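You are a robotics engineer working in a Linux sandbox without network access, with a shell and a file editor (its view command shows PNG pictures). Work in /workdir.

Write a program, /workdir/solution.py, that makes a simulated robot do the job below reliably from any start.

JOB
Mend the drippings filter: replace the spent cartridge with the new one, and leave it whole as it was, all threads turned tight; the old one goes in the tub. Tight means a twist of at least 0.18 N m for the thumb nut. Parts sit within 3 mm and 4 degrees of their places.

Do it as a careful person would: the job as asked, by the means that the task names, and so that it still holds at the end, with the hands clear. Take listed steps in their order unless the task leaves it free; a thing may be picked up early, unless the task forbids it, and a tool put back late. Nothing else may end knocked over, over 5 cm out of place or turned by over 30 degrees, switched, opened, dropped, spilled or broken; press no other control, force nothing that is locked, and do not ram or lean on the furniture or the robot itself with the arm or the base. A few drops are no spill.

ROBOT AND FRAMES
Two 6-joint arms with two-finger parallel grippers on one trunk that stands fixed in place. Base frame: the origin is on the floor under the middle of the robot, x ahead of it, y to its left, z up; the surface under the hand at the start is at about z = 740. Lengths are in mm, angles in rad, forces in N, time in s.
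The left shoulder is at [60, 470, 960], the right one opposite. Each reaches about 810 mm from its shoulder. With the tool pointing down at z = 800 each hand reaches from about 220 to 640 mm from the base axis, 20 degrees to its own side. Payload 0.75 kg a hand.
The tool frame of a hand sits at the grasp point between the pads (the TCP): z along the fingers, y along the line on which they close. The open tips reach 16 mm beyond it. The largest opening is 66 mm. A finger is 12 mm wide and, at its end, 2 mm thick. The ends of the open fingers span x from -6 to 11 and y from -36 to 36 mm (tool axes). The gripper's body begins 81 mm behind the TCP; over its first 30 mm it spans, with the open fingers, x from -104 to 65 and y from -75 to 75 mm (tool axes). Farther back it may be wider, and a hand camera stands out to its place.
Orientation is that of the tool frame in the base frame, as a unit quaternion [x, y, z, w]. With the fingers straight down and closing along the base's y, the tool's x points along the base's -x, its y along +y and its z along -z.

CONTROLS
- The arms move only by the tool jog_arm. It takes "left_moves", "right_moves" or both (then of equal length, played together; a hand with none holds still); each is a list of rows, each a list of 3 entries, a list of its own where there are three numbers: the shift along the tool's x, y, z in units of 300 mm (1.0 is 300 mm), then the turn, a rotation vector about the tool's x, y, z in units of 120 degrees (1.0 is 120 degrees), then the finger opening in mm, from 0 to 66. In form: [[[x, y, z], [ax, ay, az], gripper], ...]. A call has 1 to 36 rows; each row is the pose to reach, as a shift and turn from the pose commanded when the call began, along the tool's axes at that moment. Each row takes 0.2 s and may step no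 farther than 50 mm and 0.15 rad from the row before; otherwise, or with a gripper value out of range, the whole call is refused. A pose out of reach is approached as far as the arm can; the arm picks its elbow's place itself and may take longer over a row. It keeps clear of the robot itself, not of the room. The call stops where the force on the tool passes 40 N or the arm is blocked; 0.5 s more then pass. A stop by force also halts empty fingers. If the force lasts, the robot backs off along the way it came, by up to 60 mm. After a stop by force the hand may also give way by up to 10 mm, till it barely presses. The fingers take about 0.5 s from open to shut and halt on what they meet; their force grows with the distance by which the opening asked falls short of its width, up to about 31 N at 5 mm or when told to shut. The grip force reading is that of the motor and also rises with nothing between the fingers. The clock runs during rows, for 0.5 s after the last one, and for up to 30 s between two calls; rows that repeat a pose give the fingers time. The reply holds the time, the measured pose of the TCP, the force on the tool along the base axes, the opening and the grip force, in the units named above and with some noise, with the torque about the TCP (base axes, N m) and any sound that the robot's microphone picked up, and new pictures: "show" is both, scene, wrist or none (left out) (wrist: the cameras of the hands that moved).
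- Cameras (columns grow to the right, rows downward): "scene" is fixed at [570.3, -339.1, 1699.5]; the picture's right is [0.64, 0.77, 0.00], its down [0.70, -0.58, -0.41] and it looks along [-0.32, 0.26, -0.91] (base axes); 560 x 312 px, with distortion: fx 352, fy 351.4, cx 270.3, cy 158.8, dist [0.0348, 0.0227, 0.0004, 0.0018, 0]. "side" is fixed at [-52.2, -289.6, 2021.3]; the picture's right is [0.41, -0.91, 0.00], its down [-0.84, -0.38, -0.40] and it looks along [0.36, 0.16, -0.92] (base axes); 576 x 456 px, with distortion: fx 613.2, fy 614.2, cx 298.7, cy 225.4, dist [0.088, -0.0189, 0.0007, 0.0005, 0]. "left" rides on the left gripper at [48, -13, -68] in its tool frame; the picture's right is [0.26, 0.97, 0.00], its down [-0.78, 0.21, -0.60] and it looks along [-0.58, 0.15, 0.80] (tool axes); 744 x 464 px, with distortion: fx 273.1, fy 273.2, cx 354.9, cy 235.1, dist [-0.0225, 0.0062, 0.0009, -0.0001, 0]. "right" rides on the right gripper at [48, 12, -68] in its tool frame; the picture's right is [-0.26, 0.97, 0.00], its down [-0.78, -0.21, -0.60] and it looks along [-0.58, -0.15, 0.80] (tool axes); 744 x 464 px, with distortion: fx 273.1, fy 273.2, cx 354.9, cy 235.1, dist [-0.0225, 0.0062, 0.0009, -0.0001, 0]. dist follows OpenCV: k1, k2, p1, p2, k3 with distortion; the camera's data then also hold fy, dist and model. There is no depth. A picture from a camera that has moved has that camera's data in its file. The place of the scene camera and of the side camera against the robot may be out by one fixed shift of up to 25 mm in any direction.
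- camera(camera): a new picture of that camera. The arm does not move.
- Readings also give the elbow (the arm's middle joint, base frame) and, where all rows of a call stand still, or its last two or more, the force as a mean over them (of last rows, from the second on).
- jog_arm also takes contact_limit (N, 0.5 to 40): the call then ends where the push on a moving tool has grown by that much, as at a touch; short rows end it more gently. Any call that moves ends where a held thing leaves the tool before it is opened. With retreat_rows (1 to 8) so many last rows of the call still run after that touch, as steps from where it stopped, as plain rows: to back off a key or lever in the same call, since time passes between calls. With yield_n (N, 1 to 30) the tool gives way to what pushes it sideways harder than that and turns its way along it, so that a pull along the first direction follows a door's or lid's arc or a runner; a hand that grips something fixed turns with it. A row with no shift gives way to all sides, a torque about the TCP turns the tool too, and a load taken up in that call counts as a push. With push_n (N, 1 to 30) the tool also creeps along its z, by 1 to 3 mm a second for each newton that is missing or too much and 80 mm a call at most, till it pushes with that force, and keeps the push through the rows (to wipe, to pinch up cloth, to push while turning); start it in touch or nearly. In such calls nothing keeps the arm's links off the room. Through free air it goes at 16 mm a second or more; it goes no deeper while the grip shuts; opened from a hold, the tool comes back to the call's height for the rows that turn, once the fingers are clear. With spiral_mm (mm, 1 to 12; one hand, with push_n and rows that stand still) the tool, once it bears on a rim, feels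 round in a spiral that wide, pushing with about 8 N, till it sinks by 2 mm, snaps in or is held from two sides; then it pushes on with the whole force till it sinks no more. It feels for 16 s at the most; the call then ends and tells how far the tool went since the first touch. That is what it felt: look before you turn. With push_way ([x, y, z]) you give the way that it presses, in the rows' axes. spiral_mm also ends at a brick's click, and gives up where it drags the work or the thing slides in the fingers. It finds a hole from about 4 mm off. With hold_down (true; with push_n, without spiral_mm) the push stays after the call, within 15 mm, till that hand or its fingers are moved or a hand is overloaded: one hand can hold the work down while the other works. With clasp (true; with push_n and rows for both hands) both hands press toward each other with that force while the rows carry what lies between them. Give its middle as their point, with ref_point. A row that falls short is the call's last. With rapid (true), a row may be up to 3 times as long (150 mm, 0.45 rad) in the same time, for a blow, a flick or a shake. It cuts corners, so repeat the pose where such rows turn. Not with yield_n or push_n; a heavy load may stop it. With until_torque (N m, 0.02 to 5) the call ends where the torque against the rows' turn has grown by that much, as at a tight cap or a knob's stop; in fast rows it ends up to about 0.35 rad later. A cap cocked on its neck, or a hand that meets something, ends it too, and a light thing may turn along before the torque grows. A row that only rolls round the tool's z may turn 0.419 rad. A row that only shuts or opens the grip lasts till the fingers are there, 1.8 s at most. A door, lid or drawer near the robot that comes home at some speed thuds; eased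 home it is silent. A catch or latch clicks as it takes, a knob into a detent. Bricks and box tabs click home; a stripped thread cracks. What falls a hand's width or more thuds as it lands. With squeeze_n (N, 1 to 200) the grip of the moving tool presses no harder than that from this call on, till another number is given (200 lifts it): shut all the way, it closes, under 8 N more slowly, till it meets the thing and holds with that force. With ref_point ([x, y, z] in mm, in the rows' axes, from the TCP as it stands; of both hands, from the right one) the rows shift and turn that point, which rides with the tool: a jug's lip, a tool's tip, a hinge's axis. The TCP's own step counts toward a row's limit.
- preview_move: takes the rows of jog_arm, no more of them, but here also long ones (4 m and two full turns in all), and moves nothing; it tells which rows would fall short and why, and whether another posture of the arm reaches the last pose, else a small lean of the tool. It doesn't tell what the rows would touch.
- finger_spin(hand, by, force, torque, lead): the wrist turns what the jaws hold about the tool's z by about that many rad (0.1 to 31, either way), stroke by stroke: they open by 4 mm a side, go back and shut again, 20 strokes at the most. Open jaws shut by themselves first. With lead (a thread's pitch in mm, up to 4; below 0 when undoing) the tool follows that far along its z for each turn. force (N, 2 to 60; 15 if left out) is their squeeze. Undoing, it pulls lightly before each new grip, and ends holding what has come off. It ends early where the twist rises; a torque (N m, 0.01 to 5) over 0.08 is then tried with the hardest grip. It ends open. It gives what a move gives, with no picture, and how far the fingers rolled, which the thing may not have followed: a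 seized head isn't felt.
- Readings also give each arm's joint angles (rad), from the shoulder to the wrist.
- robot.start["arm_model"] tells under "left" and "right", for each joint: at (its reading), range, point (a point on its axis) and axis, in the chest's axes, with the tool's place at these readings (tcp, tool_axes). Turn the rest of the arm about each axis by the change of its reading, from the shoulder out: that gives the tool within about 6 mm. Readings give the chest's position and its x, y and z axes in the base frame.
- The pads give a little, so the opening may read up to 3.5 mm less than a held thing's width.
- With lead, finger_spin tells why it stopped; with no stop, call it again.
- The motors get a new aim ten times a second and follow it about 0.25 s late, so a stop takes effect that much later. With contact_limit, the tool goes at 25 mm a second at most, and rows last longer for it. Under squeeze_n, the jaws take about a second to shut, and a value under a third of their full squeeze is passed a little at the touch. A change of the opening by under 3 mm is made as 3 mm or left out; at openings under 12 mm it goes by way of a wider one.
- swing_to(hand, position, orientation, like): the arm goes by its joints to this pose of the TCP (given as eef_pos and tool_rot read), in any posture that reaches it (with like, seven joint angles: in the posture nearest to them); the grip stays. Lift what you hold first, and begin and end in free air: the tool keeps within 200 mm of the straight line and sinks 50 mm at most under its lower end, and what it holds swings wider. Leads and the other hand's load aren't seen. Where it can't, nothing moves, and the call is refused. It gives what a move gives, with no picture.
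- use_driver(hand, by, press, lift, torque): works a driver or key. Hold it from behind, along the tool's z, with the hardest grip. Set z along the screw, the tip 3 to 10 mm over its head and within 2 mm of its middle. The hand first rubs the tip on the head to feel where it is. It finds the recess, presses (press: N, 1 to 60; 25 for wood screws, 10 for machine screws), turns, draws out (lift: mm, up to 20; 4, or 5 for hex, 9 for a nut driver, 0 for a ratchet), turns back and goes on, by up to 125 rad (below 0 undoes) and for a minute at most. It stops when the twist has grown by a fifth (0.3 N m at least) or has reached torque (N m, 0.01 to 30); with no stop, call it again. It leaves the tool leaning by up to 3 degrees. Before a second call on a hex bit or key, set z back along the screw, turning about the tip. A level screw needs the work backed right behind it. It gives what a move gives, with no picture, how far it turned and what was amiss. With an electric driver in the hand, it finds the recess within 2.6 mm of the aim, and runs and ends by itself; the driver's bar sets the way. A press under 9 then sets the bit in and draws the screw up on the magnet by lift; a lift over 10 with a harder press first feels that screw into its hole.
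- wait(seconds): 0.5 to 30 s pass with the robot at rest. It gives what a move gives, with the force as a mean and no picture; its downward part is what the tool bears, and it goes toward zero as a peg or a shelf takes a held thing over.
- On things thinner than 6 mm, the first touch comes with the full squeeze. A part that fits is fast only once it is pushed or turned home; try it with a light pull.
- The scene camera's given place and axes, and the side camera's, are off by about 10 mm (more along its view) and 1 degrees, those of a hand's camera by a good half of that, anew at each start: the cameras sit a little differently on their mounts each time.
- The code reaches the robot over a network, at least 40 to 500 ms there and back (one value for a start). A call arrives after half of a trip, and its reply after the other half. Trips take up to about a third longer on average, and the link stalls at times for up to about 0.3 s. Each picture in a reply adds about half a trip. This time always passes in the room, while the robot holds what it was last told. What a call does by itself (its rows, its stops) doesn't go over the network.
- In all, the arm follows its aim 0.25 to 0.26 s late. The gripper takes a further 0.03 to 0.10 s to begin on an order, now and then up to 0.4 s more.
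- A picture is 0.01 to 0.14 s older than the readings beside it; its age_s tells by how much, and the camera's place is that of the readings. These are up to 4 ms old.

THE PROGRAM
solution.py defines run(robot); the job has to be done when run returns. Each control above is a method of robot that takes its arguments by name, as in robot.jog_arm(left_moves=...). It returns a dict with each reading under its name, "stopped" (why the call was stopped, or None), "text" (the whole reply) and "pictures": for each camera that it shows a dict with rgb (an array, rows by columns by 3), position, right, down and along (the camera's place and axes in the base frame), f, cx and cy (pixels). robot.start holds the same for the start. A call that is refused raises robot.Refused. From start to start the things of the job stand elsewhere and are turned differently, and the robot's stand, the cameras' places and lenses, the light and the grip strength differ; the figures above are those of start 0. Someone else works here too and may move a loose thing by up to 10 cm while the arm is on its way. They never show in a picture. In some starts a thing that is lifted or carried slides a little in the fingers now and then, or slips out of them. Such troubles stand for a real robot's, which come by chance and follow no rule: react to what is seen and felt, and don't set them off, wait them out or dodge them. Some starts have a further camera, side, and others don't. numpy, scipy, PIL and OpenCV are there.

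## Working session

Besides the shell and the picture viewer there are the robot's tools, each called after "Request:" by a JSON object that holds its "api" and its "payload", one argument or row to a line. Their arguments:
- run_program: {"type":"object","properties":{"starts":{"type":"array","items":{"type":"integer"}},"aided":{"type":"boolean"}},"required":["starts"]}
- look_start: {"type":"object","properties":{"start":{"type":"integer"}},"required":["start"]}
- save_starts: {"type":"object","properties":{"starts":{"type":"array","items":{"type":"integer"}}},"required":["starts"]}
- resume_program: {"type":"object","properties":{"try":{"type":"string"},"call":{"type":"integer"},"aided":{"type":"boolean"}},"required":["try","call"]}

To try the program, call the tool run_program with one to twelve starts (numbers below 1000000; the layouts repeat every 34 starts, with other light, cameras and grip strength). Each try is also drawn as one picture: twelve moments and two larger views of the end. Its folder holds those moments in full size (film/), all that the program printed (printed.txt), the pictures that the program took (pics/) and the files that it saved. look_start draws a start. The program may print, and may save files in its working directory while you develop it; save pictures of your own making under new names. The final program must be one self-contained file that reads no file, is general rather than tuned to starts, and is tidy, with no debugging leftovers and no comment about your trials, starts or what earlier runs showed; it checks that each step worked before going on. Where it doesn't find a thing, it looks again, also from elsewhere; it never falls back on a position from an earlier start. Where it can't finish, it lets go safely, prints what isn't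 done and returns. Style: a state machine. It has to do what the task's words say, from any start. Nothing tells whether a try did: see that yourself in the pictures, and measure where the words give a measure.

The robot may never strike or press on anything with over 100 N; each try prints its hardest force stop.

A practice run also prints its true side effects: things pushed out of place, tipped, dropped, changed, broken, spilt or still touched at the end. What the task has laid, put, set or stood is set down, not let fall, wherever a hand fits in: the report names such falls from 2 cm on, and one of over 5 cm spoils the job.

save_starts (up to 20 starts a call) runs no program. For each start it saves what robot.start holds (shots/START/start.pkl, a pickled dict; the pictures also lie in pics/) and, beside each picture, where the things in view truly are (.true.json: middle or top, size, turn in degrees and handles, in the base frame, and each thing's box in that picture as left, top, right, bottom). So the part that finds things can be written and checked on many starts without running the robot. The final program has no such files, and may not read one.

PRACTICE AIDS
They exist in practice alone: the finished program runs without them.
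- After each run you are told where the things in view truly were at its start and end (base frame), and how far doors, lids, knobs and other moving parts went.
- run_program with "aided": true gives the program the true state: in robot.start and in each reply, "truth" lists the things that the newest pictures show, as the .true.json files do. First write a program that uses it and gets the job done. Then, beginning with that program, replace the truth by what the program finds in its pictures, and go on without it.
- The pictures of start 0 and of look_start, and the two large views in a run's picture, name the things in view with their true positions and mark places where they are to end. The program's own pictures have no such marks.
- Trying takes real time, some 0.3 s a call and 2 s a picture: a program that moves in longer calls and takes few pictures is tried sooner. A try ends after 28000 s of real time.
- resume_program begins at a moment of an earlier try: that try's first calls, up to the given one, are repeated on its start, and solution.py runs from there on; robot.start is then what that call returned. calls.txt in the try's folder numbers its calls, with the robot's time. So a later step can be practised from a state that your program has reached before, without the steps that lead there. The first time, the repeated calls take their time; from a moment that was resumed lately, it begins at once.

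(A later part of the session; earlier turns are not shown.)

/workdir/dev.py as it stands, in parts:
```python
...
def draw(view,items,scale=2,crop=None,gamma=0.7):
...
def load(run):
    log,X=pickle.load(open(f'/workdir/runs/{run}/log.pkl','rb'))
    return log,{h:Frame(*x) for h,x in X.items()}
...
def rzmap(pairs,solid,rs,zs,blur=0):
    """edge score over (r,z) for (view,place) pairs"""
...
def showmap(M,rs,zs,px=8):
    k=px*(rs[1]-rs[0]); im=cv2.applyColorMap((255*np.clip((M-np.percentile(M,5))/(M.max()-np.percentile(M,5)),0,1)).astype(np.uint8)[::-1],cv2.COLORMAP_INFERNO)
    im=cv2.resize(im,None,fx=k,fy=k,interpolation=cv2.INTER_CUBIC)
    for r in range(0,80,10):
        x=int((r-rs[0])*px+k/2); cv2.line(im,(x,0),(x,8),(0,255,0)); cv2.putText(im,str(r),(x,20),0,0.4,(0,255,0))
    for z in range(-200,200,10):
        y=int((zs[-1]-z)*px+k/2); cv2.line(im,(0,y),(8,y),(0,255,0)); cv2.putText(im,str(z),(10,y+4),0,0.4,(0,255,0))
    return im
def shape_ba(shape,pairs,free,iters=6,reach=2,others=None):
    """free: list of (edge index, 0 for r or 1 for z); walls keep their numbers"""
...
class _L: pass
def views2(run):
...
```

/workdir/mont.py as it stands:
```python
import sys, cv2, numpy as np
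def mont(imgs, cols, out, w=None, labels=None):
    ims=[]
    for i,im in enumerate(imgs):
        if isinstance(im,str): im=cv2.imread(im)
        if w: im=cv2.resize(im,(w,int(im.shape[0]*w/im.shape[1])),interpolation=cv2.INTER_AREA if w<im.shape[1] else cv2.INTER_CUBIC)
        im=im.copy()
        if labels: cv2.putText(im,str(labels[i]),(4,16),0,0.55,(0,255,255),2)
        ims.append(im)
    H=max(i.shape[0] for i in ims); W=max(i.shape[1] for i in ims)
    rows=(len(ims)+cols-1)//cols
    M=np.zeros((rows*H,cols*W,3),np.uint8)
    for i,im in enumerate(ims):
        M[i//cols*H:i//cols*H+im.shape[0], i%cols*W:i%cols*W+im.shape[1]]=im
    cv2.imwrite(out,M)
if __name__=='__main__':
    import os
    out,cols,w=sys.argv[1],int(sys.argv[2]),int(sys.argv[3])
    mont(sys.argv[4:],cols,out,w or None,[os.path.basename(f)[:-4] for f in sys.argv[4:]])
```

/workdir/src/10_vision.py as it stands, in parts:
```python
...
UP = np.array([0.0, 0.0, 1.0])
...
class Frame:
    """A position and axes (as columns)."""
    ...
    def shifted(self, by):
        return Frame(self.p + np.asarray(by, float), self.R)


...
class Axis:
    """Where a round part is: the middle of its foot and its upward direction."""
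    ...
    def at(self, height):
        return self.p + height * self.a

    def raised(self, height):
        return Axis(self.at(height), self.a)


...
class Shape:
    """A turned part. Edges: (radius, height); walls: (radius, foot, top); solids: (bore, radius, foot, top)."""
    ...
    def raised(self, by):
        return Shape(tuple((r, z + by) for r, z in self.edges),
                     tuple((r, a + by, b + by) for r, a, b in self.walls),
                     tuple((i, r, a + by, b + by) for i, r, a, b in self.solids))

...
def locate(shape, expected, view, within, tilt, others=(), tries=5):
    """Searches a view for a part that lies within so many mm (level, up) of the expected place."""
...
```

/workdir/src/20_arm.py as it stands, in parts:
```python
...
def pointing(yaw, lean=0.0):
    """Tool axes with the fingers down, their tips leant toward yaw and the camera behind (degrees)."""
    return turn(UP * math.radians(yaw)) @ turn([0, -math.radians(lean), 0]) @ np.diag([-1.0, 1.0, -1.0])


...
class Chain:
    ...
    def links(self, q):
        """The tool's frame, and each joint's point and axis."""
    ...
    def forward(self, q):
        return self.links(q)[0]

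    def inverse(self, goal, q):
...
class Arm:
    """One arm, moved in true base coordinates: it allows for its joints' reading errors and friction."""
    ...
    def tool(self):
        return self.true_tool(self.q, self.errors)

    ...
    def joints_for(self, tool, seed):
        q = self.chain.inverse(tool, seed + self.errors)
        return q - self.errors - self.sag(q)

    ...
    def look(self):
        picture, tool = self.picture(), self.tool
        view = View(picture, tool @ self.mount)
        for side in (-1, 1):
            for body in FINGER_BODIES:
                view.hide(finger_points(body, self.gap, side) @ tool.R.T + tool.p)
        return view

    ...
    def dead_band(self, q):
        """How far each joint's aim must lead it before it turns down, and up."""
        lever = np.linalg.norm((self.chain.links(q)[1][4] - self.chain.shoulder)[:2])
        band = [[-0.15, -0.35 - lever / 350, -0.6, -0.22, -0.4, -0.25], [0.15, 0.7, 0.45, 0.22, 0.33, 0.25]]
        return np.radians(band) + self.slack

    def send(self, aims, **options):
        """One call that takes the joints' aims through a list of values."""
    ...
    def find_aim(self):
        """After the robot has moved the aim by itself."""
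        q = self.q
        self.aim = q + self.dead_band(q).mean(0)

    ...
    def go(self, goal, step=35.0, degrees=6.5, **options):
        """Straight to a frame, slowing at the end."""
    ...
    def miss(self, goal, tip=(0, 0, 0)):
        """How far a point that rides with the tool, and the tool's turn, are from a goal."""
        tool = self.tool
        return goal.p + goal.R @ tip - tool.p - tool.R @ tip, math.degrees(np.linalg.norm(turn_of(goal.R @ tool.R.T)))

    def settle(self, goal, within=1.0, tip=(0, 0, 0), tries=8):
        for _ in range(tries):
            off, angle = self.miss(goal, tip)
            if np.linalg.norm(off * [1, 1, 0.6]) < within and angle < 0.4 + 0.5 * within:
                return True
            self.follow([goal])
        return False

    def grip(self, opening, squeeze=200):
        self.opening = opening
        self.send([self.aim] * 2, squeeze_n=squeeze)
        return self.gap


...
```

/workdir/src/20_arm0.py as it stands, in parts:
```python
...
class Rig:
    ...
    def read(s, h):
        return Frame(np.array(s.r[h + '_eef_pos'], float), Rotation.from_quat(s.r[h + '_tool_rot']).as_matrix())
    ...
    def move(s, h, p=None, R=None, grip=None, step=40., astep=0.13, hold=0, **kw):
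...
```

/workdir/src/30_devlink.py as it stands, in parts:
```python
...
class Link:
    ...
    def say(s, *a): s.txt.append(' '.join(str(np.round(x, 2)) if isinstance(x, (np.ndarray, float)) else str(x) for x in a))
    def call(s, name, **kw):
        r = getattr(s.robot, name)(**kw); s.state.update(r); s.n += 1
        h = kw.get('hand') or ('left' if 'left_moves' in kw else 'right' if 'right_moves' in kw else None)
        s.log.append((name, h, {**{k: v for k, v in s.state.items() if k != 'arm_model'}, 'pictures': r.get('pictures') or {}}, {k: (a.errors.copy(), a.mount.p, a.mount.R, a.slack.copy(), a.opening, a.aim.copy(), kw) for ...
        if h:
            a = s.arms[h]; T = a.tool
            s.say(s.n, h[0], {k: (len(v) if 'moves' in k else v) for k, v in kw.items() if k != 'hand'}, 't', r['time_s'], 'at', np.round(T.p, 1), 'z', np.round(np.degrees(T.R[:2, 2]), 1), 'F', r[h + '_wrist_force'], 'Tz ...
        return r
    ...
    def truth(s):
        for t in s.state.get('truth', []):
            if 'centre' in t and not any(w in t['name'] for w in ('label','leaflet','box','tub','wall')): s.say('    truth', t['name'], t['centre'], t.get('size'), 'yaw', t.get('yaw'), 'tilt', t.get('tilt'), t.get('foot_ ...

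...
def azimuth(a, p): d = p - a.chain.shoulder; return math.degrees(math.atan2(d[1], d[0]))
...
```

View /workdir/tmp/m.png

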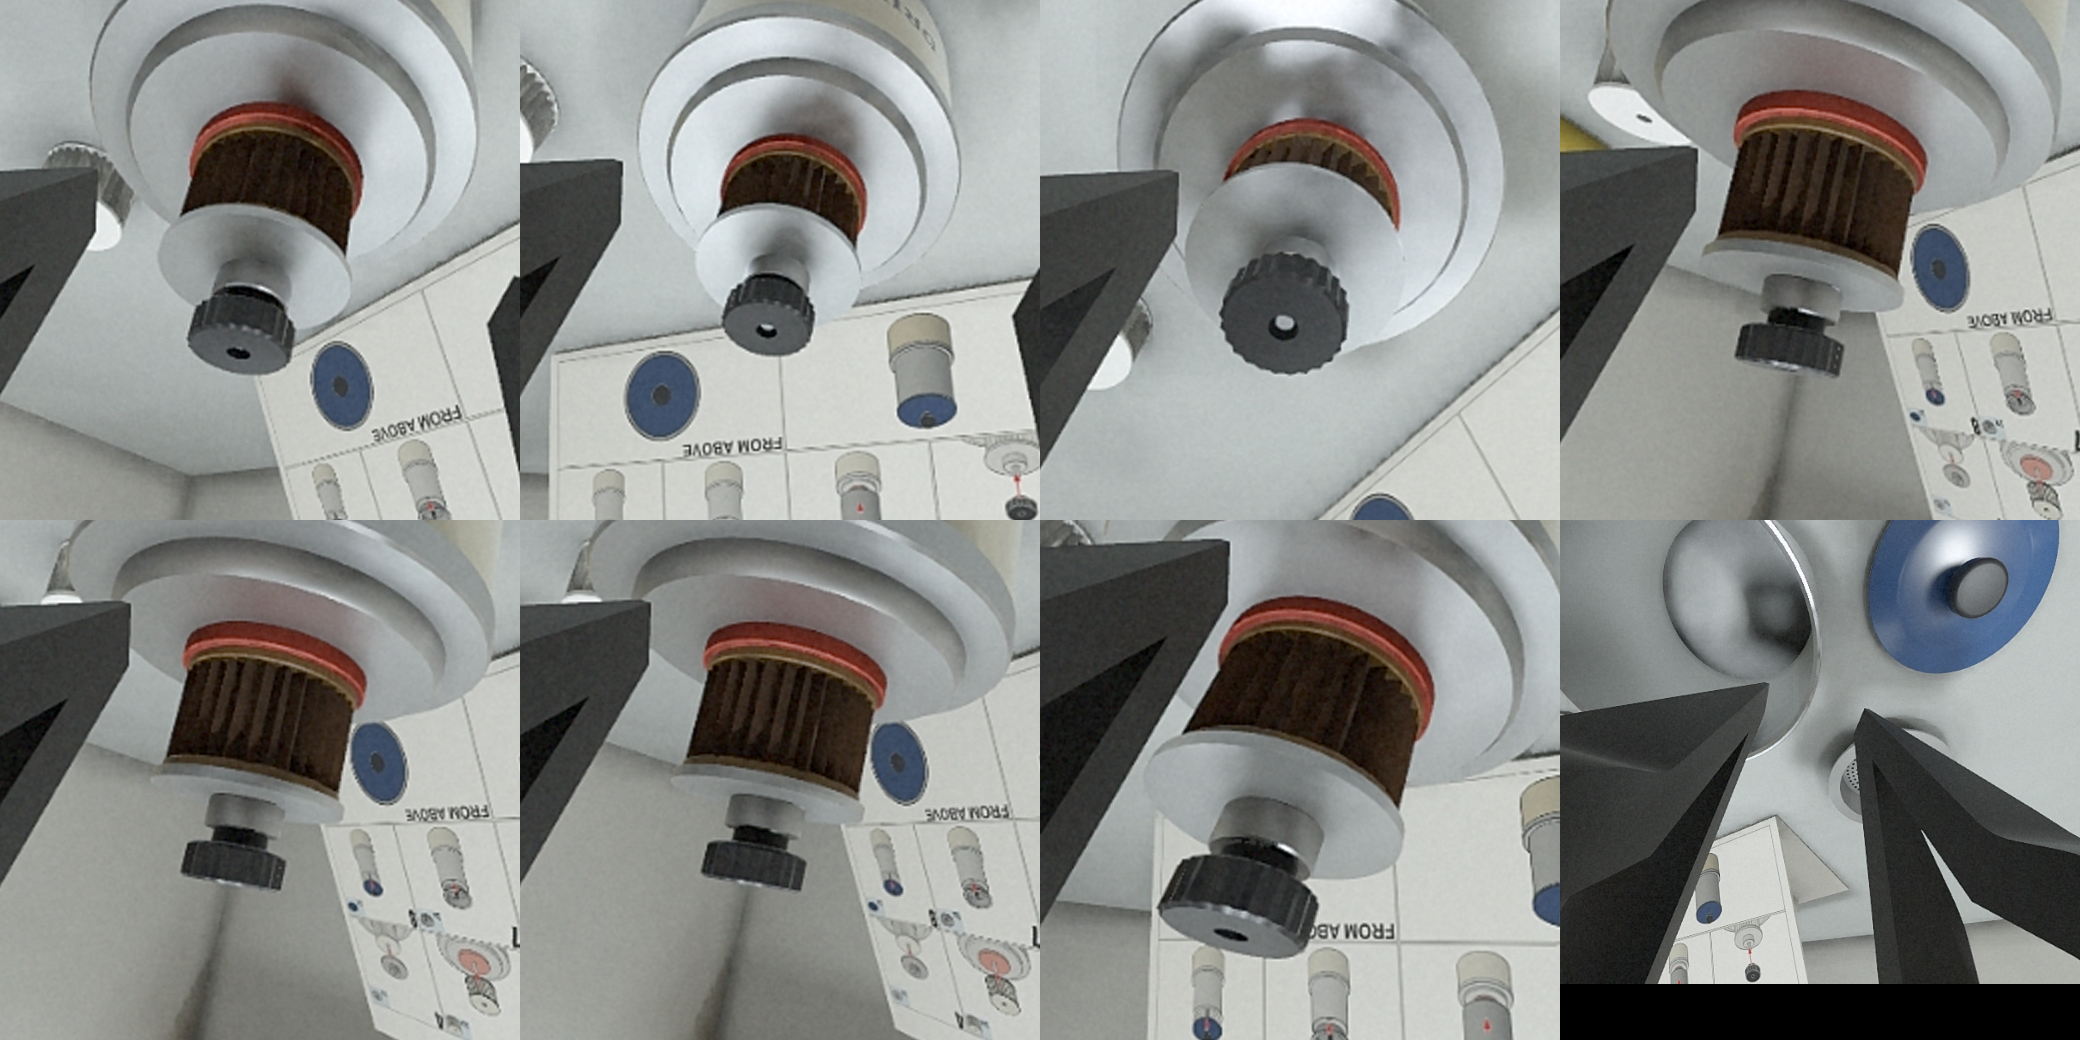

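```bash
cd /workdir && cat > t1.py <<'E'
from dev import *
V=views2('012_start0')[-7:]
# origin: crock step top (z=828)
S=Shape(((63,-8),(50.5,0),(50.5,-8),(28,6),(28,0),(28,43),(28,40),(13.8,66.5),(13.8,57),(3,67)),((26,7,39),(13.8,57,66)),((0,62,-88,-8),(0,50,-8,0),(0,27.5,0,6),(0,25,6,40),(0,27.5,40,43),(0,10,43,52),(0,13.5,57,66.5)))
c=Axis(np.array([389,42.3,825.]),UP); pairs=[]
for v in V:
    f=locate(S,c,v,(12,10),2); print(v.i,f.place.p,np.degrees(f.place.a[:2]),f.share); pairs.append((v,f.place))
S2,pl=shape_ba(S,pairs,[(i,j) for i in range(1,10) for j in (0,1) if (i,j) not in((1,1),(7,1))]+[(0,1)],iters=10,reach=3)
S2,pl=shape_ba(S2,list(zip(V,pl)),[(i,j) for i in range(1,10) for j in (0,1) if (i,j) not in((1,1),(7,1))]+[(0,1)],iters=6,reach=2)
pairs=list(zip(V,pl))
for p in pl: print(p.p,np.degrees(p.a[:2]))
rs=np.arange(1,68,.25); zs=np.arange(-22,72,.25)
M=rzmap(pairs,Shape((),(),((0,60,-88,-10),(0,48,-10,-1),(0,24,0,41),(0,26,41,42),(0,8,43,52),(0,12,58,65))),rs,zs); cv2.imwrite('tmp/a.png',showmap(M,rs,zs,9))
mont([draw(v,[(S2,p)],3,(p.at(30),130)) for v,p in (pairs[0],pairs[5])]+['tmp/a.png'],3,'tmp/m.png')
E
python t1.py
cat > t2.py <<'E'
from dev import *
from dev import _L
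log,model=pickle.load(open('runs/012_start0/log2.pkl','rb'))
for i,(name,h,st,arms) in enumerate(log):
    if 'show' in arms['left'][6] or 'squeeze_n' in arms['left'][6]: continue
    l=_L(); l.state=dict(st,arm_model=model); a=Arm(l,'left'); q=a.q
    aim=log[i+1][3]['left'][5]
    T,P,A=a.chain.links(q); tau=np.cross(A,T.p-P)@a.force/1000+A@np.array(st['left_ft_torque'])
    print(i+1,np.degrees(aim-q),tau,bool(st['stopped']))
E
python t2.py
```

```text
45 [387.93  42.16 824.45] [ 0.68 -0.38] 0.6099627482318574
47 [388.73  42.61 824.29] [ 0.4 -0.5] 0.6867980835311726
49 [388.13  42.39 825.4 ] [ 0.45 -0.03] 0.5921909826240093
51 [387.01  38.89 824.33] [0.91 0.08] 0.5863876968489162
53 [387.36  40.42 823.25] [ 1.08 -0.77] 0.5834862849291597
55 [387.36  40.22 823.47] [ 1.01 -0.55] 0.5737075510028993
57 [390.58  38.41 827.11] [-0.26  0.68] 0.5619566290513529
edges [(63.0, -8.23, '0.69/702'), (50.56, 0.0, '0.16/562'), (50.91, -8.18, '0.73/369'), (28.15, 5.11, '0.70/269'), (28.08, 0.26, '0.80/236'), (28.2, 43.13, '0.52/391'), (28.28, 40.05, '0.60/250'), (14.11, 66.5, '0.53/227'), (13.77, 57.69, '0.40/124'), (3.23, 67.25, '0.45/140')]
edges [(63.0, -8.24, '0.71/702'), (50.56, 0.0, '0.17/562'), (50.91, -8.18, '0.74/369'), (28.14, 5.1, '0.72/269'), (28.07, 0.25, '0.79/236'), (28.21, 43.14, '0.53/391'), (28.31, 40.06, '0.61/254'), (14.13, 66.5, '0.52/227'), (13.8, 57.83, '0.44/124'), (3.24, 67.32, '0.47/140')]
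[388.35  41.9  823.94] [ 0.44 -0.38]
[388.99  42.49 824.16] [ 0.44 -0.4 ]
[388.6   42.25 824.38] [ 0.19 -0.47]
[387.19  38.55 824.31] [0.88 0.19]
[387.75  39.77 823.29] [ 0.85 -0.41]
[387.71  39.66 823.46] [ 0.81 -0.32]
[390.89  38.41 826.71] [-0.09  0.34]
3 [ 0.44  1.09 -1.6   0.29  0.09  0.03] [-0.29  1.43  4.52 -0.22  4.02 -0.04] False
4 [ 0.35  0.52  0.29  0.44 -0.61 -0.  ] [-0.07 -2.56 -1.79  0.06 -0.19  0.04] False
5 [ 0.37 -1.9  -0.41  0.24  0.    0.42] [ 0.26 -1.4  -5.51  0.05 -4.46 -0.  ] False
6 [ 0.34 -1.99 -0.65  0.47  0.01  0.14] [ 0.06  3.08  2.01  0.11  0.13 -0.02] False
10 [ 0.34  0.4  -0.83  0.33  0.08  0.02] [-0.38  4.02  6.33 -0.09  4.54  0.04] False
12 [ 0.36 -1.78  0.2  -0.12 -0.25  0.23] [-0.11  0.16 -4.03 -0.02 -3.19 -0.03] False
13 [ 0.46  0.7   0.05 -0.45 -0.51  0.58] [ 0.09 -1.8  -1.82  0.11 -0.38  0.06] False
15 [ 0.39 -0.42 -0.09  0.13 -0.4   0.34] [-0.16  0.47  1.12  0.06  0.26  0.05] True
17 [ 0.6  -1.87 -0.47 -0.05 -0.61  0.78] [ 0.23  2.77  1.69  0.18 -0.08  0.05] False
19 [ 0.36 -2.17 -0.64  0.19  0.09  0.42] [ 0.03  2.47  1.42  0.   -0.4  -0.01] False
22 [ 0.42  0.35 -1.03  0.04 -0.12  0.12] [-0.39  2.35  5.42 -0.12  4.52 -0.01] False
23 [ 0.4  -2.8   0.61  0.41 -1.15  0.19] [-0.18 -1.87 -5.67 -0.13 -4.88  0.04] False
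24 [ 0.35 -2.83  1.04  0.57 -1.55  0.08] [-0.06 -1.86 -5.91 -0.07 -4.67 -0.03] False
25 [ 0.29 -2.31 -0.05  0.31 -0.51  0.11] [ 0.24 -1.09 -5.35 -0.01 -4.43 -0.  ] False
26 [ 0.27  0.01 -0.45  0.16 -0.36  0.09] [0.04 2.42 5.42 0.12 4.   0.01] False
27 [ 0.33 -2.22 -0.6   0.2  -0.09  0.22] [ 0.3   0.26 -2.16  0.03 -2.29  0.02] False
31 [ 0.31 -1.88 -0.94  0.17 -0.15  0.31] [-0.34  4.56  3.82 -0.19  1.12  0.03] False
33 [ 0.36  0.09 -1.36  0.3   0.15  0.13] [-0.95  4.93  6.22 -0.41  4.8  -0.07] False
35 [ 0.14 -1.89  0.46  0.43 -1.06  0.49] [ 0.39  0.61 -3.19  0.03 -2.25  0.01] False
36 [ 0.28 -0.14  0.61  0.48 -0.75  0.07] [ 0.11 -0.64 -0.78  0.1   0.04  0.09] False
38 [ 0.24 -0.99  0.04  0.31 -0.53  0.33] [-0.24  1.17  1.04  0.   -0.21  0.06] True
40 [ 0.66 -1.9  -0.85 -0.19 -0.59  1.1 ] [ 0.31  2.31  1.57  0.09 -0.37  0.01] False
42 [ 0.66 -2.72  0.3  -0.17 -0.89  0.88] [ 0.22  2.03  1.38  0.05 -0.55 -0.03] False
44 [ 0.48 -0.37 -0.24 -1.02 -1.92  1.11] [ 0.21  0.63  3.59 -0.05  2.19 -0.05] False
46 [ 0.44 -0.38 -0.65 -1.06 -0.31  1.48] [-0.35  1.01  4.34  0.28  2.48  0.01] False
48 [ 0.02 -0.9  -0.1  -0.12 -0.92  0.44] [0.02 1.41 4.66 0.02 3.13 0.01] False
50 [  0.63  -2.17   0.39  38.34  -2.22 -37.81] [ 0.56  1.65 -2.12  0.06 -0.44  0.06] False
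52 [   0.55    4.69    1.89  145.     13.81 -144.72] [-0.69 -0.84  0.24 -0.06 -0.02 -0.05] False
54 [-10.     9.95 -24.3   10.39  33.21 -38.93] [-0.76 -0.96  0.16 -0.06 -0.07 -0.06] False
56 [  -3.71   17.76  -37.15 -172.52  122.73  142.72] [ 0.28  0.54  3.69  0.08 -1.98 -0.07] False
```

View /workdir/tmp/m.png

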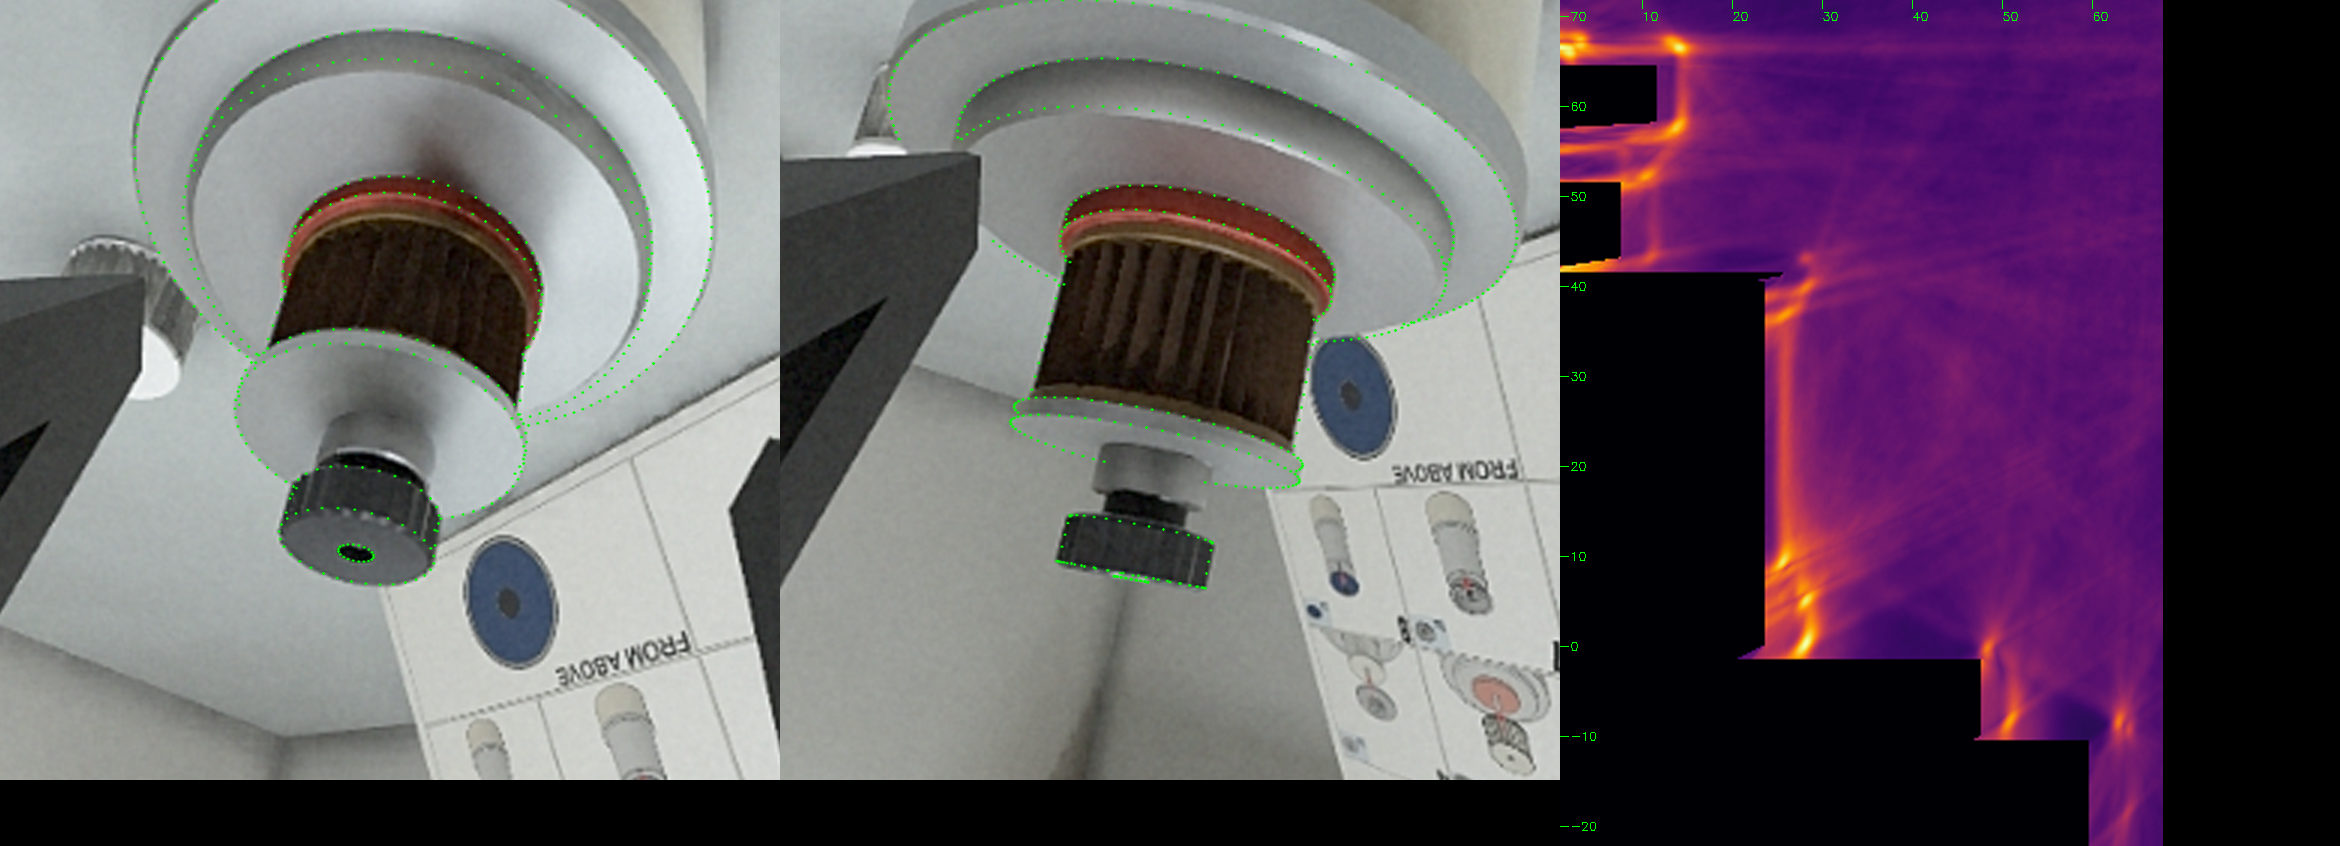

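```bash
cd /workdir && cat > t2.py <<'E'
from dev import *
from dev import _L
for run in ['006_start0','007_start0','008_start0']:
    log=pickle.load(open(f'runs/{run}/log.pkl','rb')); log=log[0] if isinstance(log,tuple) else log
    n=int(run.split('start')[1]); model=pickle.load(open(f'shots/{n}/start.pkl','rb'))['arm_model']
    if len(log[0])!=3: continue
    for h in('left','right'):
        D=[]; last=None
        for tag,r,cmd in log:
            if r.get('stopped'): break
            if 'left_eef_pos' not in r: continue
            l=_L(); l.state=dict(r,arm_model=model); a=Arm(l,h); q=a.q
            if last is not None and np.abs(q-last).max()<1e-4: continue
            last=q
            aim=a.chain.inverse(Frame(*cmd[h]),q)
            if aim[2]<0.45: break
            T,P,A=a.chain.links(q)
            tau=np.cross(A,P[4]-P)@a.force/1000
            tq=A@np.array(r[h+'_ft_torque'])
            D.append(np.r_[np.degrees(aim-q),tau[:3],tq[3:],np.linalg.norm((P[4]-P[1])[:2]),np.linalg.norm((P[4]-P[2])[:2]),q])
        if len(D)<12: continue
        D=np.array(D); out=[]
        for j in range(6):
            M=np.c_[D[:,6+j],np.ones(len(D))]
            c=np.linalg.lstsq(M,D[:,j],rcond=None)[0]; out.append('%s s%.2f/%.2f'%(np.round(c,2),np.std(D[:,j]-M@c),np.std(D[:,j])))
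        print(run,h,len(D),' | '.join(out))
        if run=='007_start0': print(D[:40,:13])
E
python t2.py
```

```text
006_start0 left 94 [-0.17  0.23] s0.28/0.28 | [-0.5   0.13] s0.54/0.92 | [-0.4  -0.07] s0.56/0.69 | [-1.22 -0.15] s0.24/0.25 | [-1.01 -0.08] s0.30/0.36 | [5.37 0.26] s0.44/0.46
006_start0 right 93 [-0.04  0.05] s0.18/0.19 | [-0.53  0.1 ] s0.39/0.93 | [-0.49 -0.14] s0.41/0.63 | [-0.23 -0.15] s0.40/0.40 | [-1.08  0.07] s0.26/0.35 | [ 2.81 -0.01] s0.31/0.32
007_start0 left 27 [-0.24  0.05] s0.12/0.14 | [-0.54 -0.44] s0.21/1.07 | [-0.24  0.09] s0.15/0.27 | [-1.45 -0.74] s0.13/0.16 | [-0.78 -0.09] s0.19/0.27 | [-2.32  0.32] s0.13/0.15
[[  0.25  -1.1    0.53  -0.38  -0.15   0.18   0.13   1.61  -1.77  -0.03   0.3   -0.01 299.78]
 [  0.01   0.24  -0.09  -0.85  -0.15   0.41  -0.01  -1.3    1.54  -0.03   0.2   -0.01 480.04]
 [  0.02   0.21  -0.02  -0.85  -0.19   0.42  -0.04  -2.     1.09   0.05   0.19   0.02 480.23]
 [  0.16   0.41   0.41  -0.73   0.19   0.31  -0.39  -1.65  -1.26  -0.11  -0.21  -0.06 480.79]
 [  0.27   0.62  -0.05  -0.66   0.42   0.53   0.3   -1.37  -0.45  -0.12  -0.3   -0.04 479.78]
 [  0.14   0.41   0.27  -0.47   0.38   0.48   0.05  -1.49  -0.94  -0.05  -0.34  -0.03 481.03]
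 [  0.23   0.42   0.39  -0.41   0.07   0.6   -0.11  -1.25  -0.46  -0.06  -0.35  -0.02 481.3 ]
 [  0.28   0.46   0.26  -0.59   0.13   0.33  -0.56  -1.26  -0.86  -0.08  -0.03  -0.01 481.05]
 [  0.22   0.29   0.38  -0.67   0.01   0.48  -0.3   -1.71  -0.09  -0.06  -0.35  -0.04 481.67]
 [  0.27   0.48   0.24  -0.79   0.27   0.42  -0.59  -0.81  -0.11  -0.06  -0.25   0.   481.05]
 [  0.2    0.43   0.27  -0.81   0.19   0.47  -0.22  -1.42  -0.57   0.06  -0.29  -0.01 481.23]
 [  0.2    0.41   0.27  -0.84   0.09   0.49  -0.33  -1.45  -0.53   0.08  -0.25   0.01 481.26]
 [ -0.16  -0.58  -0.13  -0.73  -0.56   0.21   0.48  -0.5    1.23   0.06   0.34   0.05 482.38]
 [ -0.15  -0.54  -0.15  -0.71  -0.46   0.22   0.34  -0.01   1.36   0.09   0.33   0.07 482.24]
 [  0.07  -1.54  -0.28  -0.93  -0.25   0.28  -0.34   1.46   0.63   0.09   0.33   0.04 483.85]
 [  0.03  -1.93  -0.52  -0.96  -0.06   0.12   0.14   3.19   1.53   0.07   0.31   0.02 484.11]
 [  0.04  -2.09  -0.44  -1.07  -0.06   0.38   0.36   2.5    0.96   0.06   0.36   0.02 484.43]
 [ -0.02  -1.99  -0.33  -0.8   -0.13   0.16   0.29   3.26   0.88   0.04   0.35   0.05 484.27]
 [ -0.05  -2.21  -0.12  -0.97  -0.49   0.26   0.04   3.31   1.87   0.03   0.01   0.06 485.  ]
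 [ -0.04  -2.08  -0.22  -0.95  -0.33   0.19   0.28   2.95   1.38   0.06   0.04   0.07 484.38]
 [ -0.12  -2.14  -0.24  -0.87  -0.55   0.14   0.04   3.19   1.41   0.08   0.25   0.03 484.3 ]
 [ -0.14  -1.94  -0.12  -0.7   -0.42   0.07  -0.02   2.85   0.87   0.08   0.18   0.03 483.99]
 [ -0.06  -1.73  -0.12  -0.78  -0.27   0.17  -0.22   2.35   0.31   0.05   0.13   0.01 483.48]
 [ -0.01  -1.66   0.06  -0.75  -0.29   0.22   0.41   1.99   0.2    0.01   0.09   0.07 483.57]
 [ -0.03  -1.58   0.1   -0.74  -0.31   0.19   0.35   1.86   0.06   0.02   0.06   0.   483.42]
 [ -0.03  -1.45   0.04  -0.72  -0.26   0.08  -0.08   1.83   0.19   0.02   0.08   0.   483.  ]
 [ -0.02  -1.36   0.06  -0.71  -0.25   0.08  -0.36   1.53  -0.03   0.06   0.07   0.03 482.79]]
008_start0 left 29 [-0.16  0.09] s0.20/0.20 | [-0.54 -0.34] s0.31/0.89 | [-0.3  -0.06] s0.30/0.45 | [-1.06 -0.74] s0.20/0.22 | [-1.07  0.06] s0.23/0.37 | [-3.62  0.34] s0.21/0.26
008_start0 right 12 [-0.03 -0.08] s0.04/0.04 | [0.02 0.05] s0.03/0.03 | [-0.14  0.03] s0.04/0.06 | [-1.57  0.2 ] s0.03/0.04 | [-0.87 -0.16] s0.05/0.09 | [ 0.01 -0.08] s0.03/0.03
```

```bash
cd /workdir && cat > bx.py <<'E'
import sys,pickle,base64
src=''.join(open(f).read() for f in('src/10_vision.py','src/20_arm.py','src/30_devlink.py','ex.py'))
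R=None
if len(sys.argv)>1:
    run=sys.argv[1]; end=pickle.load(open(f'runs/{run}/end.pkl','rb')); log,model=pickle.load(open(f'runs/{run}/log2.pkl','rb'))
    calls=open(f'runs/{run}/calls.txt').read().strip().split('\n'); n=len(log)
    if len(sys.argv)>2:
        n=int(sys.argv[2]); end=({k:v[:6] for k,v in log[n][3].items()},model,end[2])
    print('resume at',calls[len(calls)-len(log)+n-1], 'log t',log[n-1][2]['time_s'])
    R=base64.b64encode(pickle.dumps(end)).decode()
open('solution.py','w').write(src+f'\nRESUME={R!r}\n')
E
cat >> src/30_devlink.py <<'E'
# origin: top of the crock's step
CROCK=Shape(((63,-8.2),(50.9,-8.2),(48.6,0)),(),((0,62,-88,-8.2),(0,48.5,-8,0)))
SEAL=Shape(((28.1,5.1),(28.1,0.2)),(),((0,27.6,0,5.5),))
STACK=Shape(((28.2,43.1),(28.3,40.1),(14.1,66.5),(13.8,57.8),(3.2,67.2)),((26,9,38),(14,58,66)),((0,25,6,40),(0,27.8,40,43),(0,10.8,43,52),(0,13.6,57.8,66.5)))
E
cat > ex.py <<'E'
def explore(g, L, R):
    c = Axis(np.array([389, 42.3, 825.]), UP); az = azimuth(L, c.p)
    L.go(Frame(c.at(130), pointing(az))); L.grip(45)
    for h in (110, 90):
        L.go(Frame(c.at(h), pointing(az))); f = locate(CROCK + SEAL + STACK, c, L.look(), (10, 10), 2); g.say('stack', f.place.p, np.degrees(f.place.a[:2]), f.share, f.spread)
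        c = Axis(f.place.at(60) - 60 * UP, UP)
    G = Frame(c.at(66), pointing(az)); L.go(G, 10); g.say(L.settle(G, 0.7), *L.miss(G))
    f = locate(CROCK + SEAL + STACK, c, L.look(), (5, 5), 2); g.say('stack', f.place.p, np.degrees(f.place.a[:2]), f.share, f.spread, (L.tool.inverse() @ f.place.raised(62)).p); g.truth()
    for k in range(4):
        r = g.call('finger_spin', hand='left', by=-6.28, lead=-1.0, force=25); g.say(r['stopped'], {k: v for k, v in r.items() if not k.startswith(('left_', 'right_', 'chest', 'text', 'truth'))}, r['left_joint angles']); L.find_aim(); L.opening = L.gap
        L.look(); g.truth()
E
python bx.py 012_start0 43
```

```text
resume at 95 152.0 s jog_arm log t 152.0
```

Request:
{"api": "resume_program", "payload": {
  "try": "012_start0",
  "call": 95,
  "aided": true
}}

```text
start 0: the program ran to its end; ended at 400 s after 16 calls; force stops 0; side effects: none; picture: runs/013_start0/film.png
truly, at the start (base frame, mm): drippings crock middle [397.0, 43.0, 816.0], turned -112.0 degrees; new cartridge middle [396.0, -121.0, 757.0], turned -10.0 degrees; hopper sleeve middle [397.0, 43.0, 875.0], turned -112.0 degrees; strainer basket middle [397.0, 43.0, 918.0], turned -112.0 degrees; filter lid middle [397.0, 43.0, 945.0], turned -112.0 degrees; scrap top [355.0, -305.0, 744.0], turned -113.0 degrees; tub middle [355.0, -305.0, 760.0], turned -113.0 degrees
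truly, at the end (base frame, mm): drippings crock middle [397.0, 43.0, 816.0], turned -111.0 degrees; red seal disc middle [397.0, 42.0, 831.0], turned -109.0 degrees; new cartridge middle [396.0, -121.0, 757.0], turned -10.0 degrees; clamp disc middle [398.0, 43.0, 874.0], turned -122.0 degrees; hopper sleeve middle [307.0, 249.0, 795.0], turned -91.0 degrees; strainer basket middle [475.0, 331.0, 754.0], turned -77.0 degrees; filter lid middle [331.0, 393.0, 759.0], turned -76.0 degrees; thumb nut middle [397.0, 43.0, 889.0], turned 75.0 degrees; spent cartridge middle [398.0, 43.0, 851.0], turned -104.0 degrees; scrap top [355.0, -305.0, 744.0], turned -113.0 degrees; drippings filter leaflet middle [659.0, 24.0, 873.0], turned -75.0 degrees; tub middle [355.0, -305.0, 760.0], turned -113.0 degrees
```

```bash
cd /workdir && cat > lg.sh <<'E'
#!/bin/bash
cat /workdir/runs/$1*/log.txt | sed 's/left_moves/n/; s/right_moves/n/' | grep -v -E "truth (new|hopper|strainer|filter lid|red)" | cut -c1-${2:-330}
E
chmod +x lg.sh; ./lg.sh 013 420
```

```text
1 l {n: 15} t 155.9 at [383.7  40.1 953. ] z [-0.4  0.1] F [-12.4, 16.6, -5.4] Tz 0.08 gap 65.9 0.2  
2 l {n: 2, squeeze_n: 200} t 157.2 at [383.3  39.5 953.2] z [-0.3  0. ] F [-8.8, 13.4, -2.1] Tz -0.03 gap 44.9 0.1  
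3 l {n: 1} t 158.1 at [386.1  42.8 932.3] z [-0.4  0.3] F [2.6, -3.8, 5.2] Tz 0.01 gap 44.9 0.1  
4 l {n: 1, show: wrist} t 159.1 at [386.2  43.2 930.8] z [-0.5  0.3] F [2.0, -3.9, 4.6] Tz 0.01 gap 44.9 0.0  
stack [388.21  42.55 824.44] [ 0.36 -0.45] 0.69 [0.05 0.05 0.15 0.   0.  ]
5 l {n: 1} t 160.3 at [389.8  42.2 916.2] z [-0.   0.1] F [1.3, -2.5, 4.6] Tz 0.01 gap 44.9 0.0  
6 l {n: 1, show: wrist} t 161.2 at [390.   42.1 915.2] z [-0.   0.1] F [1.2, -2.9, 4.9] Tz 0.03 gap 44.9 0.1  
stack [388.2   42.69 824.34] [ 0.32 -0.52] 0.66 [0.05 0.05 0.14 0.   0.  ]
7 l {n: 4} t 163.1 at [388.4  41.8 890.1] z [-0.1 -0. ] F [1.3, -1.5, 4.9] Tz 0.02 gap 44.9 0.0  
True [0.11 0.38 0.22] 0.1
8 l {n: 1, show: wrist} t 164.0 at [388.4  42.1 889.4] z [-0.   0.1] F [1.4, -1.8, 4.0] Tz 0.0 gap 44.9 0.0  
stack [388.33  42.44 824.64] [ 0.38 -0.46] 0.64 [0.05 0.05 0.13 0.   0.  ] [-0.31  0.17  2.79]
    truth drippings crock [397.0, 43.0, 816.0] [127.0, 127.0, 152.0] yaw -112.0 tilt 0 [740.0, 892.0] 
    truth clamp disc [397.0, 43.0, 874.0] [57.0, 55.0, 12.0] yaw -112.0 tilt 0 [868.0, 880.0] 
    truth thumb nut [397.0, 43.0, 887.0] [28.0, 28.0, 15.0] yaw -112.0 tilt 0 [880.0, 895.0] 
    truth spent cartridge [397.0, 43.0, 851.0] [53.0, 51.0, 34.0] yaw -112.0 tilt 0 [834.0, 868.0] 
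9 l {by: -6.28, lead: -1.0, force: 25} t 216.3 at [388.8  42.9 884.8] z [ 0.  -0.1] F [0.3, 1.3, 2.5] Tz -0.01 gap 25.0 22.9 the arm has no room for the strokes [fingers rolled: -4.206, strokes: 6, stopped: the arm has no room for the strokes]
the arm has no room for the strokes {stopped: the arm has no room for the strokes, time_s: 216.3, fingers rolled: -4.206, strokes: 6, pictures: {}} [0.915, 0.724, 0.0, 1.04, -0.007, 1.339, 2.602]
10 l {n: 1, show: wrist} t 217.8 at [388.7  42.9 884.9] z [0.3 0. ] F [0.0, 0.0, 1.3] Tz 0.02 gap 25.6 2.7  
    truth drippings crock [397.0, 43.0, 816.0] [127.0, 127.0, 152.0] yaw -111.0 tilt 0 [740.0, 892.0] 
    truth clamp disc [397.0, 43.0, 874.0] [57.0, 55.0, 12.0] yaw -82.0 tilt 0 [868.0, 880.0] 
    truth thumb nut [397.0, 43.0, 888.0] [28.0, 28.0, 15.0] yaw 129.0 tilt 0 [881.0, 896.0] 
    truth spent cartridge [397.0, 43.0, 851.0] [53.0, 51.0, 34.0] yaw -111.0 tilt 0 [834.0, 868.0] 
11 l {by: -6.28, lead: -1.0, force: 25} t 265.8 at [388.2  42.1 886.6] z [ 0.3 -0.1] F [0.1, -0.5, 0.5] Tz -0.03 gap 25.0 23.7 the arm has no room for the strokes [fingers rolled: -3.718, strokes: 5, stopped: the arm has no room for the strokes]
the arm has no room for the strokes {stopped: the arm has no room for the strokes, time_s: 265.8, fingers rolled: -3.718, strokes: 5, pictures: {}} [0.916, 0.721, 0.0, 1.04, -0.007, 1.339, 2.587]
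12 l {n: 1, show: wrist} t 267.3 at [388.2  42.1 886.7] z [ 0.3 -0.3] F [1.8, -2.8, 1.2] Tz 0.0 gap 25.0 30.0  
    truth drippings crock [397.0, 43.0, 816.0] [127.0, 127.0, 152.0] yaw -111.0 tilt 0 [740.0, 892.0] 
    truth clamp disc [397.0, 43.0, 874.0] [57.0, 55.0, 12.0] yaw -145.0 tilt 0 [868.0, 880.0] 
    truth thumb nut [397.0, 43.0, 889.0] [28.0, 28.0, 15.0] yaw -18.0 tilt 0 [881.0, 896.0] 
    truth spent cartridge [397.0, 43.0, 851.0] [53.0, 51.0, 34.0] yaw -111.0 tilt 0 [834.0, 868.0] 
13 l {by: -6.28, lead: -1.0, force: 25} t 327.7 at [388.5  42.1 896.5] z [-1.   0.3] F [-0.3, -0.3, -1.5] Tz -0.02 gap 65.9 0.2 the force on the tool changed by as much as was asked; the commanded pose is now the measured one [stopped: the force on the tool changed by as much as was asked; the commanded pose is now the measured one, fingers rolled: -0.471, strokes: 1]
the force on the tool changed by as much as was asked; the commanded pose is now the measured one {stopped: the force on the tool changed by as much as was asked; the commanded pose is now the measured one, time_s: 327.7, fingers rolled: -0.471, strokes: 1, pictures: {}} [0.913, 0.731, 0.0, 0.986, 0.005, 1.403, 2.147]
14 l {n: 1, show: wrist} t 328.6 at [388.5  42.1 896.6] z [-1.   0.3] F [-0.1, -1.4, -2.2] Tz -0.04 gap 65.9 0.0  
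    truth drippings crock [397.0, 43.0, 816.0] [127.0, 127.0, 152.0] yaw -111.0 tilt 0 [740.0, 892.0] 
    truth clamp disc [397.0, 43.0, 874.0] [57.0, 55.0, 12.0] yaw -123.0 tilt 0 [868.0, 880.0] 
    truth thumb nut [397.0, 43.0, 889.0] [28.0, 28.0, 15.0] yaw -18.0 tilt 0 [881.0, 896.0] 
    truth spent cartridge [398.0, 43.0, 851.0] [53.0, 51.0, 34.0] yaw -104.0 tilt 0 [834.0, 868.0] 
15 l {by: -6.28, lead: -1.0, force: 25} t 399.2 at [391.8  38.  881.9] z [-2.2  0.1] F [2.1, -2.4, 3.3] Tz -0.03 gap 65.9 0.0  [fingers rolled: -1.658, strokes: 4]
None {stopped: None, time_s: 399.2, fingers rolled: -1.658, strokes: 4, pictures: {}} [0.904, 0.777, 0.0, 0.953, 0.024, 1.4, 3.058]
16 l {n: 1, show: wrist} t 400.2 at [391.8  38.1 881.6] z [-2.3  0.2] F [1.0, -2.1, 3.7] Tz -0.06 gap 65.9 0.1  
    truth drippings crock [397.0, 43.0, 816.0] [127.0, 127.0, 152.0] yaw -111.0 tilt 0 [740.0, 892.0] 
    truth clamp disc [398.0, 43.0, 874.0] [57.0, 55.0, 12.0] yaw -122.0 tilt 0 [868.0, 880.0] 
    truth thumb nut [397.0, 43.0, 889.0] [28.0, 28.0, 15.0] yaw 75.0 tilt 0 [881.0, 896.0] 
    truth spent cartridge [398.0, 43.0, 851.0] [53.0, 51.0, 34.0] yaw -104.0 tilt 0 [834.0, 868.0] 
```

```bash
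cd /workdir && cat >> src/30_devlink.py <<'E'
def roll(a, to, step=0.41, **opts):
    by = (to - a.aim[5]); s = np.sign(a.chain.links(a.aim)[2][5] @ a.chain.forward(a.aim).R[:, 2]); n = max(1, math.ceil(abs(by) / step))
    rows = [[[0, 0, 0], [0, 0, float(s * by * k / n / math.radians(120))], float(a.opening)] for k in range(1, n + 1)]
    r = a.link.call('jog_arm', **{a.name + '_moves': rows}, **opts)
    a.aim = a.aim.copy(); a.aim[5] = to if not r['stopped'] else a.q[5]
    return r
def lean_on(a, way):
    """Aim at the edge of the dead bands for a move by way, plus the move."""
    q = a.q; d = a.joints_for(a.tool.shifted(way), q) - q; lo, hi = a.dead_band(q)
    aim = q + d + np.where(d > 2e-4, hi, np.where(d < -2e-4, lo, (lo + hi) / 2)); a.send([aim, aim])
def relax(a):
    q = a.q; a.send([q + a.dead_band(q).mean(0)])
NUT=Shape(((14.1,14.5),(13.8,5.8),(3.2,15.2)),((14,6,14),),((0,13.6,5.8,14.5),))
E
cat > ex.py <<'E'
def explore(g, L, R):
    c = Axis(np.array([388.3, 42.4, 824.6]), UP)
    g.say('q', L.q, 'sign', L.chain.links(L.aim)[2][5] @ L.tool.R[:, 2])
    L.grip(38)
    for k in range(14):
        roll(L, -2.6); L.grip(0); z0 = L.tool.p[2]
        lean_on(L, [0, 0, 4]); roll(L, 2.6); v = L.look(); g.say('rise', L.tool.p[2] - z0, 'q', L.q); g.truth()
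        if L.tool.p[2] - z0 > 3.5: break
        relax(L); L.grip(38)
    L.go(L.tool.shifted([0, 0, 10]), 4); L.look(); g.truth()
E
python bx.py 013_start0 8
```

```text
resume at 103 164.0 s jog_arm log t 164.0
```

Request:
{"api": "resume_program", "payload": {
  "try": "013_start0",
  "call": 103,
  "aided": true
}}

```text
start 0: the program ran to its end; ended at 215 s after 29 calls; force stops 0; side effects: ff nut is still touched; picture: runs/014_start0/film.png
truly, at the start (base frame, mm): drippings crock middle [397.0, 43.0, 816.0], turned -112.0 degrees; new cartridge middle [396.0, -121.0, 757.0], turned -10.0 degrees; hopper sleeve middle [397.0, 43.0, 875.0], turned -112.0 degrees; strainer basket middle [397.0, 43.0, 918.0], turned -112.0 degrees; filter lid middle [397.0, 43.0, 945.0], turned -112.0 degrees; scrap top [355.0, -305.0, 744.0], turned -113.0 degrees; tub middle [355.0, -305.0, 760.0], turned -113.0 degrees
truly, at the end (base frame, mm): drippings crock middle [401.0, 31.0, 822.0], turned 133.0 degrees; red seal disc middle [401.0, 32.0, 837.0], turned 133.0 degrees; new cartridge middle [396.0, -121.0, 757.0], turned -10.0 degrees; clamp disc middle [402.0, 33.0, 880.0], turned 133.0 degrees; hopper sleeve middle [307.0, 249.0, 795.0], turned -91.0 degrees; strainer basket middle [475.0, 331.0, 754.0], turned -77.0 degrees; filter lid middle [331.0, 393.0, 759.0], turned -76.0 degrees; thumb nut middle [402.0, 34.0, 894.0], turned -7.0 degrees; spent cartridge middle [402.0, 33.0, 857.0], turned 133.0 degrees; scrap top [355.0, -305.0, 744.0], turned -113.0 degrees; drippings filter leaflet middle [659.0, 24.0, 873.0], turned -75.0 degrees; tub middle [355.0, -305.0, 760.0], turned -113.0 degrees
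```

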